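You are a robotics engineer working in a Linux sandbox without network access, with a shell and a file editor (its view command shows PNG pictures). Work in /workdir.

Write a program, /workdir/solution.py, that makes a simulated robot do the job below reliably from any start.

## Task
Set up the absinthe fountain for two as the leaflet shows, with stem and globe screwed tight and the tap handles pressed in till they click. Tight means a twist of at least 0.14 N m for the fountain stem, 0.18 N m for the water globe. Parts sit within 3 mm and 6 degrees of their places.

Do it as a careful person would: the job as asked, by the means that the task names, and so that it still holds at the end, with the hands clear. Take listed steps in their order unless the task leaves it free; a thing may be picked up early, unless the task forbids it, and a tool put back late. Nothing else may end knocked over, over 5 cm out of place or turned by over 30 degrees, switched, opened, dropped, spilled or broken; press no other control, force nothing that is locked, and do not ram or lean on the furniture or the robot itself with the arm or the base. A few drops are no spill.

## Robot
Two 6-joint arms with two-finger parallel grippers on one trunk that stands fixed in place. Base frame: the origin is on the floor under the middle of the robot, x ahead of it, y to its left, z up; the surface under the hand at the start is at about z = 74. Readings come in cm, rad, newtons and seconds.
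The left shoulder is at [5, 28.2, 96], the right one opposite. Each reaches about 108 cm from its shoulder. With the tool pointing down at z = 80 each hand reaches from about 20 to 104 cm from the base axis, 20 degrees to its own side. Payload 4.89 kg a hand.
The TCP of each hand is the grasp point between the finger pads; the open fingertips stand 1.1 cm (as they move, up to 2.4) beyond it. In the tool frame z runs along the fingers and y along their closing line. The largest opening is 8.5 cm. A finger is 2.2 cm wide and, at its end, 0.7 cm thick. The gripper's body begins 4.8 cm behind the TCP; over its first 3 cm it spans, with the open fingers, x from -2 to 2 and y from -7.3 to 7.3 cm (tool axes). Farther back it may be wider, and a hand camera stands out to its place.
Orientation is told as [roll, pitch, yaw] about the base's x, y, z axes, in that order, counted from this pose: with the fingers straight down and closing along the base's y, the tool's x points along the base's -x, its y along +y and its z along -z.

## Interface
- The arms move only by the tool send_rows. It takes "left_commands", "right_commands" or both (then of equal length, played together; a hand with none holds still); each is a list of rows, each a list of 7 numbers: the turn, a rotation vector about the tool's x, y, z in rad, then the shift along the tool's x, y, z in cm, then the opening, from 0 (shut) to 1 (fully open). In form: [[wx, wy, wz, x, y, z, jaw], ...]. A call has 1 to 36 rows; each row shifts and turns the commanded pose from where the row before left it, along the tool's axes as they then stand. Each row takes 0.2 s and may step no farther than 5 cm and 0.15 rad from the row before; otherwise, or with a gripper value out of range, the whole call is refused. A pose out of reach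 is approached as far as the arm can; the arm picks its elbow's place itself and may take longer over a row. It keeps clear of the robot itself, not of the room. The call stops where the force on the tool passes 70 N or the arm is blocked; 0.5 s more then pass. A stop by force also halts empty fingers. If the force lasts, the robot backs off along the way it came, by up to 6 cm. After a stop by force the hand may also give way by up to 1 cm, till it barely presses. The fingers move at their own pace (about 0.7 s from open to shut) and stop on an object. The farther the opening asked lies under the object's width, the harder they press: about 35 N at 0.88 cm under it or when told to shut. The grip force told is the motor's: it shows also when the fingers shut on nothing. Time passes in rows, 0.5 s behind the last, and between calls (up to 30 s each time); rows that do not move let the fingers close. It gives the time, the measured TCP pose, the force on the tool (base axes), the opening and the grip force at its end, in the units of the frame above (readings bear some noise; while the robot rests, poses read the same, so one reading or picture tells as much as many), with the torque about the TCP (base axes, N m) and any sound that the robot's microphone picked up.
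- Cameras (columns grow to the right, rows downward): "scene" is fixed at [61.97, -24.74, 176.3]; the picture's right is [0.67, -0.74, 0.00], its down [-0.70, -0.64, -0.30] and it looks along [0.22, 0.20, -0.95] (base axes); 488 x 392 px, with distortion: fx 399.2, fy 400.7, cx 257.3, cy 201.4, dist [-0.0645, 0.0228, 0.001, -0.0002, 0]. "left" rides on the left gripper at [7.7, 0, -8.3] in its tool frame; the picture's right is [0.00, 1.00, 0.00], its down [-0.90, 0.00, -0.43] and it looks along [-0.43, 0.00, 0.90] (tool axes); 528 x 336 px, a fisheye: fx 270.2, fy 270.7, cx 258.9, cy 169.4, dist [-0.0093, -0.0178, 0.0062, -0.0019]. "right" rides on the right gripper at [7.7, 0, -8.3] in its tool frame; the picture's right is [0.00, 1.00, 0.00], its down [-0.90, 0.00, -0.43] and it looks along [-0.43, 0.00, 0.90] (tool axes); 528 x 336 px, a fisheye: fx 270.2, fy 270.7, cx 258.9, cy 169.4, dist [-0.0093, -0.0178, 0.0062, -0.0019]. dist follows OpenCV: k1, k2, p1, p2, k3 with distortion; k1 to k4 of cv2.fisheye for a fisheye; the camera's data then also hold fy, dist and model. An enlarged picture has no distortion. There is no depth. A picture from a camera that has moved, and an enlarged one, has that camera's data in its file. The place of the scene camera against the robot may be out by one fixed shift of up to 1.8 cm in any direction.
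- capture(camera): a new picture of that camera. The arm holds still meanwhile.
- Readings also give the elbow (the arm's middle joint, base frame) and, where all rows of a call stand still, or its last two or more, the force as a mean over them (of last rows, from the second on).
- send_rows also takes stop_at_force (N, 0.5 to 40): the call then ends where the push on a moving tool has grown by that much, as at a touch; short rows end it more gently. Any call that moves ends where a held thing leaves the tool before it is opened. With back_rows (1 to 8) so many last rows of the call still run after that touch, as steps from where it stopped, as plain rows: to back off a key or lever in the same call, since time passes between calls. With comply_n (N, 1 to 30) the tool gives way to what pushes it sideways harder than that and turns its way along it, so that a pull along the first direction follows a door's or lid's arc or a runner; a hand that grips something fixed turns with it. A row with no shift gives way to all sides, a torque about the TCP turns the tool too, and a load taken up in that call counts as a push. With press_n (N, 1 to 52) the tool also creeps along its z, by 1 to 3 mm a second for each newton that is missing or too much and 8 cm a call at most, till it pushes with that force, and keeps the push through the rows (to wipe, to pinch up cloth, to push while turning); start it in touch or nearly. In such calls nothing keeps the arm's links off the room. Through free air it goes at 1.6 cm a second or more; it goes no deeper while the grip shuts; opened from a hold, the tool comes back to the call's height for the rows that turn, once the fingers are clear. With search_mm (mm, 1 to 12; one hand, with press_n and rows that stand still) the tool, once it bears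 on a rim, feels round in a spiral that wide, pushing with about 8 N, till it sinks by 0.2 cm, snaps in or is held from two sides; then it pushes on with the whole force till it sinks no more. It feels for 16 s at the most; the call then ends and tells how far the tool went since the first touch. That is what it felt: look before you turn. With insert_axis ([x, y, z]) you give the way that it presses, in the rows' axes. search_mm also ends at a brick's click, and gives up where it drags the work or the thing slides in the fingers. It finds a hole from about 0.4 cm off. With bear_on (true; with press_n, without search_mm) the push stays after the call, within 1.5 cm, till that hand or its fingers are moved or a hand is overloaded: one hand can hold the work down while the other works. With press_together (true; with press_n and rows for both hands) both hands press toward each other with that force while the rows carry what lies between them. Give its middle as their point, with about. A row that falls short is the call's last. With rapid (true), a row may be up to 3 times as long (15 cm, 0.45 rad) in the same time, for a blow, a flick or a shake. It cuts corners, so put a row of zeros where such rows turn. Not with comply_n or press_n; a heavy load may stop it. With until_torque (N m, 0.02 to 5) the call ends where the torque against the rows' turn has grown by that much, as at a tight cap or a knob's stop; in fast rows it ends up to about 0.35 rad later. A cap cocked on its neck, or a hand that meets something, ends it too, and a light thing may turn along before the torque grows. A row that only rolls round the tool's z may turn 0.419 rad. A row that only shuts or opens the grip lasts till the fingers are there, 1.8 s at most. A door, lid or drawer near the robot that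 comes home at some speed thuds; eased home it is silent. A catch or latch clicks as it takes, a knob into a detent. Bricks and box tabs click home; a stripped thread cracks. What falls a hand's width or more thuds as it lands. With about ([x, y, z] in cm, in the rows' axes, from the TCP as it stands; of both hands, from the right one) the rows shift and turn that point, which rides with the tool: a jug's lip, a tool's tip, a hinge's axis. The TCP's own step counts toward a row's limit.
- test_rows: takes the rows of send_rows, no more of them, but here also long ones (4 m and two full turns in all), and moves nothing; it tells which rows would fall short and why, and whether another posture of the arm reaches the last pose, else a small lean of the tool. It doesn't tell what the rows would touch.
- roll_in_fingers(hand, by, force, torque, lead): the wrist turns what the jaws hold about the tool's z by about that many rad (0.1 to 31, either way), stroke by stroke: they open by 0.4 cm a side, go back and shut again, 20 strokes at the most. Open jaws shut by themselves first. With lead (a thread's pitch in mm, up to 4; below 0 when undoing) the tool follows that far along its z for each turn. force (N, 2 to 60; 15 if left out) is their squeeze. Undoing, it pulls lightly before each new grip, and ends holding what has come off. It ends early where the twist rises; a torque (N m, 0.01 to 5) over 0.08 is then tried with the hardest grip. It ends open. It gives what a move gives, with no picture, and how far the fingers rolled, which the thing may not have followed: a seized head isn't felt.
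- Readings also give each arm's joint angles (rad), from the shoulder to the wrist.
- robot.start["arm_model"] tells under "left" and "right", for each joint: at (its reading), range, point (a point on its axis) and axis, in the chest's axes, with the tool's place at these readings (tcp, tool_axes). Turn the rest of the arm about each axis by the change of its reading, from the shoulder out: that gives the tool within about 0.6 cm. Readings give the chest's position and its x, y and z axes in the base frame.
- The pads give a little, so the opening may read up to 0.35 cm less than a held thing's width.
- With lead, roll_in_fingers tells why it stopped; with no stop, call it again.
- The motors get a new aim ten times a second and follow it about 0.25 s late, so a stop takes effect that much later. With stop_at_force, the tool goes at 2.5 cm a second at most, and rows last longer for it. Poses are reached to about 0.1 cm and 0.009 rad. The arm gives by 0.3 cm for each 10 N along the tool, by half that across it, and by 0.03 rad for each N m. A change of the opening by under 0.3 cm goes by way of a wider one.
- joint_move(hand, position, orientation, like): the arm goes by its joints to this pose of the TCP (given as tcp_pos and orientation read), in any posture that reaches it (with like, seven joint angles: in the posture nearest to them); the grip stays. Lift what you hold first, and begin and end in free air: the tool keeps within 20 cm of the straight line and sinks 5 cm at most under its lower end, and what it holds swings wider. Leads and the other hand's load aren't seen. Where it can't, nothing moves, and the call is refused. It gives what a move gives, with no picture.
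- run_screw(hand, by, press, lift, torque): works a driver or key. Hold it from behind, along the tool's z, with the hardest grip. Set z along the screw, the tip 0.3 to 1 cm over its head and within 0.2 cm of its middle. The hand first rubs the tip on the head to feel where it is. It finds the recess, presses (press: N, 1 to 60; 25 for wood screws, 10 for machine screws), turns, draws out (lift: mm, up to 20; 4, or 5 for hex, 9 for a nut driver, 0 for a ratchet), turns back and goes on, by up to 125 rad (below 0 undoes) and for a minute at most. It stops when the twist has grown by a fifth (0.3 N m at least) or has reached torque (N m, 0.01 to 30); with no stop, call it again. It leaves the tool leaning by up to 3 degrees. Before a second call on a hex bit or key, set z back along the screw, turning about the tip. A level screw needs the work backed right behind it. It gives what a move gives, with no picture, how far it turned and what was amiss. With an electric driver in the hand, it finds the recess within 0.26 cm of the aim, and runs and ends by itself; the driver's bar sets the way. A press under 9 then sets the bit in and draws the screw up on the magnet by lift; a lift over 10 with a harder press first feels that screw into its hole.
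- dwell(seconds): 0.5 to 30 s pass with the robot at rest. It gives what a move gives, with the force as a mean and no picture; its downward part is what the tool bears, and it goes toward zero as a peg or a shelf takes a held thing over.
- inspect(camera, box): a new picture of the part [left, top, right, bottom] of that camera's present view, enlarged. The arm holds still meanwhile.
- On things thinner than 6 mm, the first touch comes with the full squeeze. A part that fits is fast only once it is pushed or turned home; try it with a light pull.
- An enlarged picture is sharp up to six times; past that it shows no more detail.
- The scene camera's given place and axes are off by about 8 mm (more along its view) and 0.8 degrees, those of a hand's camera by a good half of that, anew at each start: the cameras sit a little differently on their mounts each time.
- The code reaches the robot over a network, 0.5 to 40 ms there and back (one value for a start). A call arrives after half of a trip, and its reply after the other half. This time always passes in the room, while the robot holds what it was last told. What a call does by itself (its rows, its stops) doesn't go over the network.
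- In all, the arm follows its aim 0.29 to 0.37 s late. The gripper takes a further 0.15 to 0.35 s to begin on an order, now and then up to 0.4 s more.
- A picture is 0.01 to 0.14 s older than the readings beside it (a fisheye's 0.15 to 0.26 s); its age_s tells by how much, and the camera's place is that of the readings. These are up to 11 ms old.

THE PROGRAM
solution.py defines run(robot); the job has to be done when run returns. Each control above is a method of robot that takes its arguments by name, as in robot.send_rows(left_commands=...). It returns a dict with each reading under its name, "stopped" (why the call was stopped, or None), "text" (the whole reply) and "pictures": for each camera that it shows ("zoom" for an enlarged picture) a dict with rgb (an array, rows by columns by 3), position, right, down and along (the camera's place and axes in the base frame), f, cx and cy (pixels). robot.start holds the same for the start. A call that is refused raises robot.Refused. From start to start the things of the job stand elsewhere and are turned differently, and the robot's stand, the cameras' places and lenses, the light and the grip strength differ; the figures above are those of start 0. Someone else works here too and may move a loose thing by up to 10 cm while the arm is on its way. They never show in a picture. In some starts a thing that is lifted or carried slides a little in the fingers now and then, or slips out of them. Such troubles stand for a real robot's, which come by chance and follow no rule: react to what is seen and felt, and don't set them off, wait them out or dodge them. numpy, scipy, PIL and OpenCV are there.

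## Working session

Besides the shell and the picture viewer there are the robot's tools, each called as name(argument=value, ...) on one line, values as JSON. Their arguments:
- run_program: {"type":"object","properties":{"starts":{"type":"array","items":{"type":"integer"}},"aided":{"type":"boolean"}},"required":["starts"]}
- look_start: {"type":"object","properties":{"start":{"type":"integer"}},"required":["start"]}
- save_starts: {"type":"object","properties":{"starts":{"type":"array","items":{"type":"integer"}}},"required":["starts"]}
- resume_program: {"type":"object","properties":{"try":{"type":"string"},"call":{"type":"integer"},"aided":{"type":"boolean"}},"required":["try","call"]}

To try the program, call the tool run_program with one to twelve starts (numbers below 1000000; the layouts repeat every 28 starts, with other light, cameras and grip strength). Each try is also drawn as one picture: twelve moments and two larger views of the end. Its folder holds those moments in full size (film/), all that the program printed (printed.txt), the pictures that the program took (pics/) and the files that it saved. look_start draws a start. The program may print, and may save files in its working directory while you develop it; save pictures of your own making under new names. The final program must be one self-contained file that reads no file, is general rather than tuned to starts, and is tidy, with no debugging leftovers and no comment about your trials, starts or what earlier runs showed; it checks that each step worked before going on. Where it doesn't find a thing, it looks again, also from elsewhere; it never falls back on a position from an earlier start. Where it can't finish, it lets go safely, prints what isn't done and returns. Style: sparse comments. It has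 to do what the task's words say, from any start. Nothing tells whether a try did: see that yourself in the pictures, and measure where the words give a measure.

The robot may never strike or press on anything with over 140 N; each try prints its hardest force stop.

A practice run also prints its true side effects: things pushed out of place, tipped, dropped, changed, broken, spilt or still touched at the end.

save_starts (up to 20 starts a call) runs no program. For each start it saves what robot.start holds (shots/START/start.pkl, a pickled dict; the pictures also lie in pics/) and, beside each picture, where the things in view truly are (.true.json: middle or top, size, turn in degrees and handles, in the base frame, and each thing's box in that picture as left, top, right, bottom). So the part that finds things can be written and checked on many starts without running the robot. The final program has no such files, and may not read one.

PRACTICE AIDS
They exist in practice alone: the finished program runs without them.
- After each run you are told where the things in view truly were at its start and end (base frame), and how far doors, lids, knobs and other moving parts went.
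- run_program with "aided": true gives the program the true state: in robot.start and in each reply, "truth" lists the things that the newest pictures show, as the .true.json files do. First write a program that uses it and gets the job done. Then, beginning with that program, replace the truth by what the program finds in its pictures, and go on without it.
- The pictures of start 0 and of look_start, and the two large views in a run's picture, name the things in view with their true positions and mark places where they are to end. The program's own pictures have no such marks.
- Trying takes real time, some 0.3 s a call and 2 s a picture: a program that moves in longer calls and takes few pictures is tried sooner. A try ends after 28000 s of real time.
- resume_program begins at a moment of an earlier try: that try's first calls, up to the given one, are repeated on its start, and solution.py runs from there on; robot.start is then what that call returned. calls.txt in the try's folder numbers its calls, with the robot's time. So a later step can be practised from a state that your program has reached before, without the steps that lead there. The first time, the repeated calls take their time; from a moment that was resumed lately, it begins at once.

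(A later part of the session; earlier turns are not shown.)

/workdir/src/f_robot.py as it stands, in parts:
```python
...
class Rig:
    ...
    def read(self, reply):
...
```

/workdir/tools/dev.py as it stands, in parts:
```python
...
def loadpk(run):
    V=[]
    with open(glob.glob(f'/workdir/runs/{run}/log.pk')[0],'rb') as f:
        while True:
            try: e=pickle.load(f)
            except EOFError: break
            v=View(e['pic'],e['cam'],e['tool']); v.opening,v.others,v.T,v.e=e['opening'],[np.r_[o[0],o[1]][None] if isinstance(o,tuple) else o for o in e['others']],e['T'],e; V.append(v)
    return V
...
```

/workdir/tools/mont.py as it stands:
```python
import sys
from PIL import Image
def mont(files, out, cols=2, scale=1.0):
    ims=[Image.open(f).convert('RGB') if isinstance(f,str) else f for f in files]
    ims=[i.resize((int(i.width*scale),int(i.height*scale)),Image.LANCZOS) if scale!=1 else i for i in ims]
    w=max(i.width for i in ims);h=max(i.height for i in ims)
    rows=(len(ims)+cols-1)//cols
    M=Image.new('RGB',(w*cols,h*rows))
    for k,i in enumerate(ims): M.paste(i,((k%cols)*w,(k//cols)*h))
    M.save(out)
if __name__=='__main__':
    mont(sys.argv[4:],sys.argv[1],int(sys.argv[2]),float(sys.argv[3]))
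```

View /workdir/runs/011_start3/film.png

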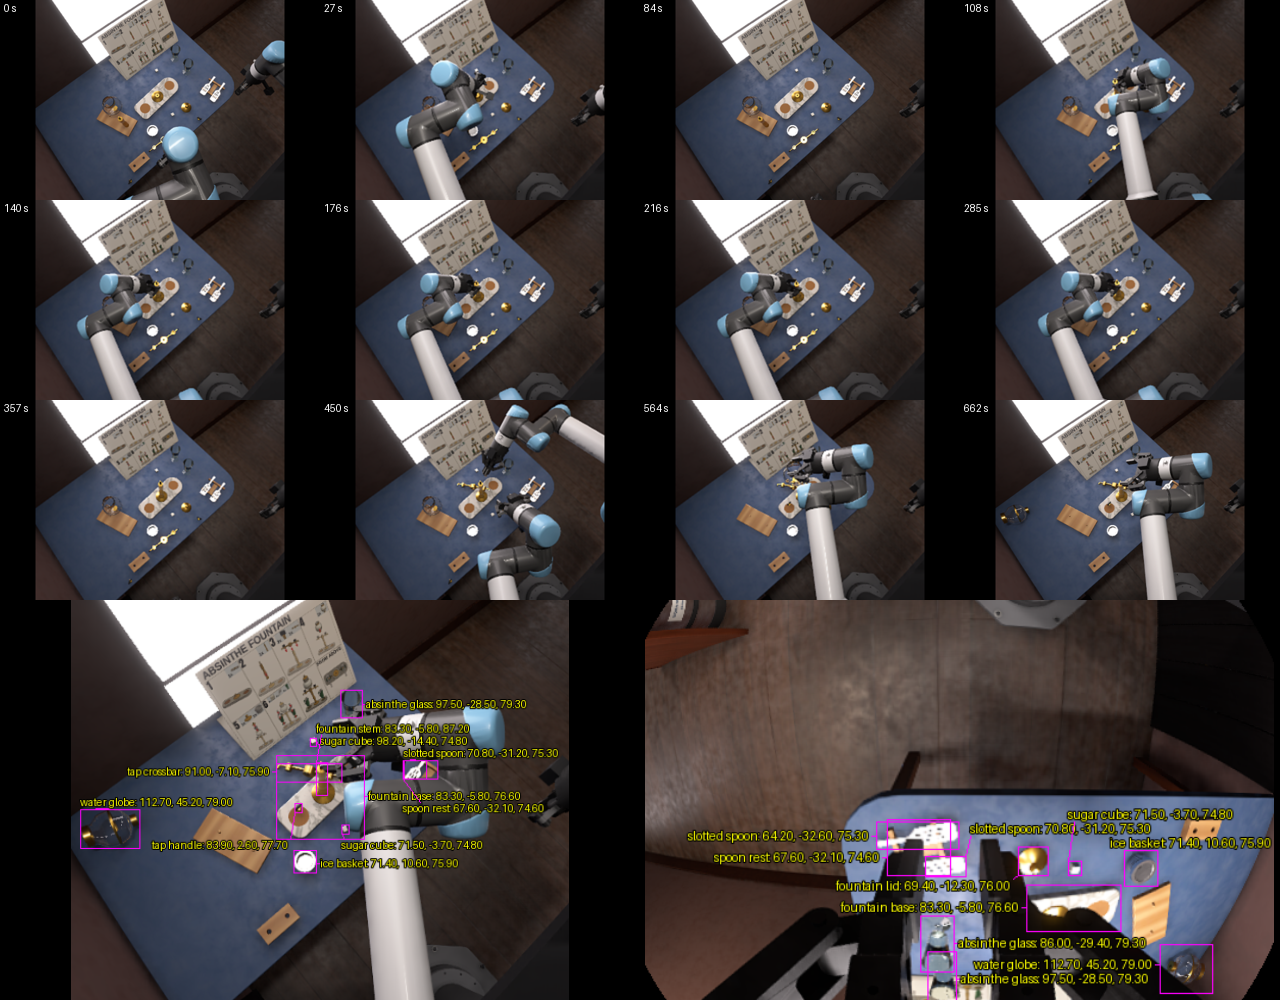

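```bash
cd /workdir; for s in 7 14; do echo == $s; grep -n -e 'stopped in row' -e 'PLAN' -e 'fit' -e heard runs/011_start$s/dbg.txt | cut -c1-190; grep -B26 'DONE stem' runs/011_start$s/dbg.txt | cut -c1-110 | awk 'NR%2==0';  done; tail -22 runs/011_start7/dbg.txt | cut -c1-150 | head -9; tail -8 runs/011_start14/dbg.txt | cut -c1-150; grep -m1 'stopped in row' runs/011_start7/dbg.txt
```

```text
== 7
34:[34 57s] PLAN stem left pitch 38  hold 0 arc 135 True at [80.0, 23.0, 84.4]
36:[36 94s] fit stem [20] share 0.67 moved [-0.06, -0.12, -0.0] 0.6deg err [-0.02, -0.08, 0.07] yaw 0 tilt 0.1/0
45:[44 113s] fit stem [21, 22] share 0.61 moved [0.07, -0.01, 0.04] 0.5deg err [0.04, -0.03, 0.07] yaw 0 tilt 0.2/0
46:[44 113s] fit base [21, 22] share 0.64 moved [-0.03, -0.04, -0.05] 0.1deg err [-0.03, -0.05, -0.06] yaw 0 tilt 0.1/0
49:[48 116s] fit stem [23, 24] share 0.62 moved [0.0, 0.0, -0.01] 0.1deg err [-0.05, -0.03, 0.07] yaw 0 tilt 0.1/0
50:[48 116s] fit base [23, 24] share 0.65 moved [-0.03, -0.01, -0.01] 0.1deg err [-0.06, -0.07, -0.07] yaw 0 tilt 0.1/0
54:[52 124s]   . l 28 {'stop_at_force': 3} [82.25, -2.41, 92.76] F [2.7, -0.2, -2.9] T [0.02, 0.01, 0.02] w 2.3 24.1 stopped in row 16 (left hand): the force on the tool changed by as much a
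118:[115 330s]   . l 36 {'until_torque': 0.12} [82.21, -1.07, 92.36] F [-0.7, -0.7, -1.2] T [-0.01, -0.03, -0.19] w 2.24 24.3 stopped in row 25 (left hand): the torque grew by the amount ask
130:[127 348s] fit stem [25, 26] share 0.06 moved [-0.18, -0.09, 0.18] 0.3deg err [0.95, -0.16, 0.06] yaw 0 tilt 0.3/0
133:[128 352s] PLAN bar left pitch 38  hold 0 arc 0 True at [63.0, 4.2, 75.1]
135:[130 359s] fit bar [27] share 0.57 moved [0.18, 0.08, -0.0] 0.1deg err [0.09, 0.12, 0.02] yaw -0 tilt 0.0/0
146:[140 384s] fit bar [28, 29] share 0.59 moved [-0.06, 0.03, 0.04] 0.2deg err [-0.0, -0.03, 0.1] yaw -0 tilt 0.3/0
147:[140 384s] fit stem [28, 29] share 0.37 moved [-0.08, 0.18, -0.01] 0.1deg err [0.87, 0.02, 0.05] yaw 0 tilt 0.4/0
152:[146 390s] fit bar [30, 31] share 0.58 moved [-0.01, -0.01, -0.0] 0.1deg err [-0.02, -0.1, 0.09] yaw 0 tilt 0.3/0
153:[146 390s] fit stem [30, 31] share 0.42 moved [-0.14, 0.01, -0.04] 0.5deg err [0.73, 0.03, 0.01] yaw 0 tilt 0.8/0
155:[148 393s]   . l 29 {'stop_at_force': 3} [82.73, -1.06, 99.17] F [-0.3, 0.0, -2.1] T [0.03, -0.01, -0.01] w 3.59 25.4 stopped in row 5 (left hand): the force on the tool changed by as mu
[104 295s]   . l 2 {'until_torque': 0.12} [82.51, -0.72, 92.61] F [-3.0, -4.0, 1.9] T [-0.12, 0.21, -0.01] w 2
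[106 302s]   . l 21  [82.12, -2.28, 92.46] F [-0.3, -0.1, 0.2] T [0.01, 0.01, 0.03] w 4.89 0.0  
[108 305s]   . l 3  [81.99, -2.19, 92.49] F [-0.0, -0.0, -0.1] T [0.01, 0.03, 0.0] w 4.89 0.1  
[110 314s]   . l 36 {'until_torque': 0.12} [82.56, -0.63, 92.48] F [-3.1, -6.2, 4.3] T [-0.18, 0.25, 0.04] w 2
[112 317s]   . l 1  [82.55, -0.65, 92.48] F [-0.0, -0.1, 0.1] T [-0.02, 0.03, 0.01] w 4.92 0.0  
[114 324s]   . l 1  [81.95, -1.93, 92.37] F [-1.0, 1.8, 0.4] T [-0.02, 0.03, -0.01] w 2.24 24.6  
[116 331s]   . l 5  [82.21, -1.08, 92.36] F [-0.2, 0.2, 0.0] T [0.0, -0.04, 0.2] w 2.24 24.1  
[118 335s]   . l 5  [82.25, -1.07, 92.36] F [-2.9, -0.2, 0.2] T [-0.02, -0.02, 0.17] w 2.24 23.7  
[120 338s]   . l 5  [82.27, -1.05, 92.33] F [-2.7, -0.0, 0.1] T [0.0, 0.03, 0.21] w 2.24 24.4  
[122 342s]   . l 5  [82.29, -1.05, 92.33] F [-4.3, -1.1, 0.2] T [-0.01, 0.17, 0.15] w 2.24 24.2  
[123 343s] > let_go
[125 348s]   . l 9  [78.51, -3.37, 98.0] F [3.6, 1.0, -0.5] T [-0.01, -0.01, 0.03] w 4.93 0.1  
[128 352s]   . l 17  [43.82, 25.69, 111.97] F [-0.4, 0.5, -0.4] T [0.02, 0.01, 0.01] w 4.93 0.1  
== 14
34:[34 57s] PLAN stem right pitch 38  hold 0 arc 135 True at [104.4, -10.1, 84.4]
36:[36 94s] fit stem [20] share 0.59 moved [-0.12, -0.08, -0.0] 2.7deg err [-0.03, -0.07, 0.06] yaw 0 tilt 0.1/0
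48:[47 116s] fit stem [21, 22] share 0.58 moved [0.02, -0.16, -0.03] 0.9deg err [0.04, -0.19, -0.01] yaw 0 tilt 0.9/0
49:[47 116s] fit base [21, 22] share 0.64 moved [0.06, -0.05, -0.1] 0.3deg err [0.03, -0.07, -0.07] yaw 1 tilt 0.1/0
53:[52 120s] fit stem [23, 24] share 0.56 moved [0.0, -0.07, -0.01] 0.5deg err [-0.0, -0.29, 0.02] yaw 0 tilt 0.8/1
54:[52 120s] fit base [23, 24] share 0.66 moved [0.01, -0.01, -0.01] 0.1deg err [0.03, -0.08, -0.08] yaw 1 tilt 0.2/0
60:[58 131s]   . r 28 {'stop_at_force': 3} [74.93, -8.31, 92.67] F [-0.5, -0.9, -3.5] T [0.03, 0.07, -0.06] w 2.27 39.9 stopped in row 15 (right hand): the force on the tool changed by as mu
126:[123 326s]   . r 36 {'until_torque': 0.12} [73.53, -7.27, 92.43] F [0.1, -0.7, -0.1] T [-0.05, 0.01, -0.12] w 2.28 40.8 stopped in row 21 (right hand): the torque grew by the amount aske
136:[133 342s] fit stem [25, 26] share 0.15 moved [-0.25, -0.25, 0.33] 1.5deg err [0.61, 0.58, -0.2] yaw 0 tilt 1.7/5
139:[134 346s] PLAN bar left pitch 38  hold 0 arc 0 True at [69.7, -17.0, 75.1]
[110 291s]   . r 36 {'until_torque': 0.12} [73.79, -6.41, 92.63] F [1.5, -3.2, 3.3] T [-0.21, 0.02, 0.0] w 2.2
[112 294s]   . r 1  [73.79, -6.42, 92.64] F [0.1, -0.1, -0.2] T [0.01, 0.03, 0.04] w 4.92 0.1  
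[114 300s]   . r 3  [74.56, -8.12, 92.6] F [-0.2, -0.1, -0.2] T [0.01, -0.03, -0.02] w 4.92 0.0  
[116 309s]   . r 36 {'until_torque': 0.12} [73.79, -6.73, 92.59] F [2.7, -7.0, 3.8] T [-0.41, 0.08, 0.04] w 2.
[118 312s]   . r 1  [73.8, -6.74, 92.6] F [-0.4, 0.0, 0.1] T [-0.03, -0.02, 0.0] w 4.93 0.0  
[120 318s]   . r 3  [74.45, -8.2, 92.38] F [0.2, 0.2, 0.2] T [-0.02, 0.01, -0.01] w 4.93 0.0  
[122 321s]   . r 1  [74.34, -8.04, 92.45] F [-2.2, 0.3, 0.9] T [-0.01, 0.01, 0.02] w 2.34 40.8  
[124 327s]   . r 5  [73.52, -7.27, 92.43] F [2.5, 0.4, -0.0] T [-0.02, 0.02, 0.17] w 2.28 40.4  
[126 332s]   . r 5  [73.54, -7.25, 92.43] F [-0.6, -0.3, -0.3] T [-0.03, -0.01, 0.17] w 2.28 40.8  
[128 335s]   . r 5  [73.54, -7.23, 92.43] F [-1.3, -0.2, -3.0] T [-0.03, 0.0, 0.21] w 2.28 40.5  
[129 336s] > let_go
[131 342s]   . r 9  [72.58, -11.3, 97.99] F [-0.2, 3.9, -1.4] T [0.01, 0.03, 0.09] w 4.96 2.2  
[134 346s]   . r 15  [43.97, -26.26, 111.94] F [-0.2, 0.0, 0.1] T [-0.03, 0.0, 0.0] w 4.91 0.0  
[141 386s]   . l 5 {'stop_at_force': 5} [82.65, -1.24, 99.71] F [0.2, 0.2, -2.8] T [0.02, 0.01, 0.01] w 3.59 25.8  
[142 387s]   . l 3  [82.73, -1.23, 99.64] F [0.1, 0.1, -2.5] T [0.03, 0.01, 0.0] w 3.59 25.8  
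[143 389s]   . l 3  [82.71, -1.12, 99.62] F [-0.0, 0.2, -2.8] T [0.02, 0.0, -0.01] w 3.59 25.0  
[144 390s]   . l 3  [82.75, -1.21, 99.65] F [-0.3, -0.0, -2.4] T [0.02, -0.03, -0.03] w 3.59 25.5  
[146 390s] fit bar [30, 31] share 0.58 moved [-0.01, -0.01, -0.0] 0.1deg err [-0.02, -0.1, 0.09] yaw 0 tilt 0.3/0
[146 390s] fit stem [30, 31] share 0.42 moved [-0.14, 0.01, -0.04] 0.5deg err [0.73, 0.03, 0.01] yaw 0 tilt 0.8/0
[147 392s]   . l 3 {'stop_at_force': 5} [82.71, -1.15, 99.6] F [0.1, 0.1, -2.5] T [-0.01, 0.01, -0.01] w 3.59 24.5  
[148 393s]   . l 29 {'stop_at_force': 3} [82.73, -1.06, 99.17] F [-0.3, 0.0, -2.1] T [0.03, -0.01, -0.01] w 3.59 25.4 stopped in row 5 (left hand): th
[149 395s]   . l 5  [82.74, -1.12, 100.65] F [0.0, -0.0, -2.4] T [0.0, 0.01, -0.01] w 3.59 25.1  
    return f(*a,**k)
  File "solution.py", line 1416, in take
    rig.travel(hand, shifted(grasp, plan.way_in))
    ~~~~~~~~~~^^^^^^^^^^^^^^^^^^^^^^^^^^^^^^^^^^^
  File "solution.py", line 829, in travel
    raise Trouble(f"no free way for the {hand} arm")
<run_path>.Trouble: no free way for the left arm

[52 124s]   . l 28 {'stop_at_force': 3} [82.25, -2.41, 92.76] F [2.7, -0.2, -2.9] T [0.02, 0.01, 0.02] w 2.3 24.1 stopped in row 16 (left hand): the force on the tool changed by as much as was asked; the commanded pose now lies on the row's line, as far along as the tool got stopped in row 16 (left hand): the force on the tool changed by as much as was asked; the commanded pose now lies on the row's line, as far along as the tool got
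```

```bash
cd /workdir; for s in 3 7 14; do grep -m40 -E '^\[3[34] [0-9]+s\] [a-z]' runs/011_start$s/dbg.txt | cut -d']' -f2- | sed 's/tilt.*//' | tr '\n' ';' | cut -c1-1300; echo; done; cat > /tmp/q.py <<'E'
exec(open('/workdir/tools/dev.py').read())
V=loadpk('011_start3'); last=None
for k,v in enumerate(V):
    g=[(u['centre'],u['yaw']) for u in v.e['truth'] if u['name']=='absinthe glass' and u['centre'][0]<90]
    if g and g!=last: print(k,v.e['call'],v.e['tag'],g); last=g
    elif g: print(k,end=' ')
E
timeout 100 python3 /tmp/q.py; tail -22 runs/011_start3/dbg.txt | head -9 | cut -c1-140
```

```text
 leaflet [115.4, -17.8, 87.3] ; base [84.8, -4.0, 76.6] err [0.01, 0.01, -0.04] yaw -0 ; board [89.4, 21.7, 75.1] ; drying block [63.7, 26.0, 75.0] err [-0.06, 0.03, 0.02] yaw -0 ; basket [71.4, 10.6, 76.0] err [0.02, -0.01, 0.08] yaw 0 ; lid [69.4, -12.3, 76.0] err [-0.02, -0.01, 0.03] yaw 0 ; stem [83.3, 19.4, 84.4] err [-0.02, 0.06, 0.06] yaw 0 ; glass [97.6, -28.7, 79.3] err [0.07, -0.18, -0.01] yaw 0 ; glass [86.0, -28.0, 79.3] err [-0.04, -0.11, -0.01] yaw 0 ; spoon [70.8, -31.3, 75.2] err [0.05, -0.07, -0.09] yaw 0 ; spoon [64.2, -32.7, 75.2] err [0.02, -0.12, -0.1] yaw 1 ; spoon rest [67.5, -32.2, 74.6] err [-0.06, -0.13, 0.0] yaw 0 ; bar [63.8, 9.1, 75.1] err [-0.15, 0.04, 0.01] yaw -0 ; globe [94.8, 18.9, 82.0] err [-0.01, 0.22, 0.06] yaw 0 ; sugar [71.4, -3.7, 74.8] err [-0.06, -0.01, 0.0] yaw 3 ; sugar [98.3, -14.4, 74.8] err [0.06, -0.04, 0.0] yaw 1 ; handle [59.9, -13.0, 75.9] err [-0.1, -0.01, 0.0] yaw 0 ; handle [59.2, 35.3, 75.9] err [-0.11, 0.15, -0.01] yaw -6 ;

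 leaflet [113.9, -5.4, 87.3] ; base [83.0, -2.0, 76.6] err [0.01, -0.01, -0.01] yaw -0 ; board [86.5, 24.3, 75.1] ; drying block [63.8, 26.1, 75.0] err [0.01, 0.06, 0.03] yaw -0 ; basket [63.7, -17.5, 76.0] err [-0.04, -0.03, 0.07] yaw 0 ; lid [72.8, -10.7, 76.0] err [-0.06, -0.07, 0.04] yaw 0 ; stem [80.0, 23.0, 84.4] err [0.05, 0.03, 0.07] yaw 0 ; glass [97.2, -1.0, 79.3] err [-0.04, 0.04, 0.02] yaw 0 ; glass [77.5, -22.2, 79.3] err [-0.02, 0.02, 0.01] yaw 0 ; spoon [67.9, -29.9, 75.2] err [-0.05, -0.08, -0.08] yaw -0 ; spoon [61.1, -30.1, 75.2] err [-0.05, -0.09, -0.09] yaw 0 ; spoon rest [64.4, -30.2, 74.6] err [-0.08, -0.13, -0.0] yaw 0 ; bar [63.0, 4.2, 75.1] err [-0.09, 0.05, 0.02] yaw -0 ; globe [91.8, 34.6, 80.8] err [0.17, 0.16, 0.06] yaw 0 ; sugar [96.0, -21.4, 74.8] err [0.06, -0.06, 0.0] yaw 0 ; sugar [81.9, -31.8, 74.8] err [-0.08, -0.12, -0.0] yaw 3 ; handle [69.5, 6.7, 75.9] err [-0.05, -0.02, 0.02] yaw 0 ; handle [66.5, 35.3, 75.9] err [-0.02, 0.13, -0.01] yaw 1 ;

 leaflet [54.6, -35.3, 87.3] err [-0.32, 0.03, -0.02] yaw 1 ; base [75.0, -7.6, 76.6] err [-0.03, -0.02, 0.03] yaw 0 ; board [101.3, -15.9, 75.1] ; drying block [99.1, 2.4, 75.0] ; basket [71.6, 7.1, 76.0] err [0.05, 0.01, 0.08] yaw 0 ; lid [82.2, 10.0, 76.0] err [0.03, 0.04, 0.04] yaw 0 ; stem [104.4, -10.1, 84.4] err [0.09, 0.01, 0.06] yaw 0 ; glass [54.0, -13.0, 79.3] err [0.04, 0.01, 0.02] yaw 0 ; glass [42.6, -12.9, 79.3] err [-0.07, 0.01, 0.01] yaw 0 ; spoon [54.7, 5.7, 75.2] err [-0.09, -0.02, -0.07] yaw 0 ; spoon [55.0, 12.5, 75.2] err [-0.04, -0.03, -0.08] yaw -0 ; spoon rest [54.6, 9.1, 74.6] err [-0.1, 0.03, 0.02] yaw 1 ; bar [69.7, -17.0, 75.1] err [-0.0, -0.02, 0.02] yaw 0 ; globe [99.2, -23.8, 82.0] err [0.23, -0.07, 0.06] yaw 0 ; sugar [50.6, 0.8, 74.8] err [-0.03, -0.01, 0.02]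 yaw -0 ; sugar [39.3, -0.8, 74.8] err [-0.05, -0.0, 0.02] yaw -4 ; handle [93.6, 14.1, 75.9] err [0.13, 0.01, -0.0] yaw 3 ; handle [93.3, 1.1, 75.9] err [0.26, -0.05, -0.29] yaw 5 ;

0 3 survey [([86.0, -27.9, 79.3], 116.0)]
1 2 3 4 5 6 7 8 9 10 11 12 13 14 15 16 17 18 19 20 21 22 23 24 25 26 27 28 29 30 31 32 33 34 35 36 37 38 39 194 let_go [([86.0, -29.4, 79.3], 115.0)]
40 41 42 43 44 45 46 47 48 49 50 51 52 [283 662s]   . l 9  [78.58, -5.66, 112.32] F [0.1, 0.2, 0.2] T [-0.01, -0.02, -0.01] w 8.53 0.1  
[283 662s] Traceback (most recent call last):
  File "solution.py", line 1713, in run
    install(rig,place); dbg('DONE',place.kind,f2(place.miss()),f'cpu {time.process_time():.0f}'); print('done',place.kind,f2(place.miss()))
    ~~~~~~~^^^^^^^^^^^
  File "solution.py", line 1646, in install
    put(rig, plan, place)
    ~~~^^^^^^^^^^^^^^^^^^
  File "solution.py", line 1704, in g
```

```bash
cd /workdir; wc -l src/*.py tools/*.py; ls runs 2>/dev/null | head -40
```

```text
  114 src/a_geom.py
  105 src/b_kin.py
  137 src/c_cam.py
  212 src/d_shapes.py
  188 src/e_world.py
  118 src/f_robot.py
  264 src/g_vision.py
   90 src/h_survey.py
  169 src/i_plan.py
  187 src/j_hands.py
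   67 src/k_job.py
   55 tools/dev.py
   36 tools/ex2.py
   26 tools/ex3.py
   55 tools/ex4.py
   43 tools/ex_head.py
   12 tools/mont.py
   37 tools/pl1.py
   31 tools/pl3.py
   12 tools/sheet.py
   14 tools/truth.py
 1972 total
002_start0
003_start0
004_start0
005_start0
006_start0
007_start10
007_start11
007_start17
007_start4
008_start0
009_start0
009_start8
010_start1
010_start10
010_start11
010_start14
010_start17
010_start2
010_start3
010_start4
010_start6
010_start8
011_start14
011_start3
011_start7
```

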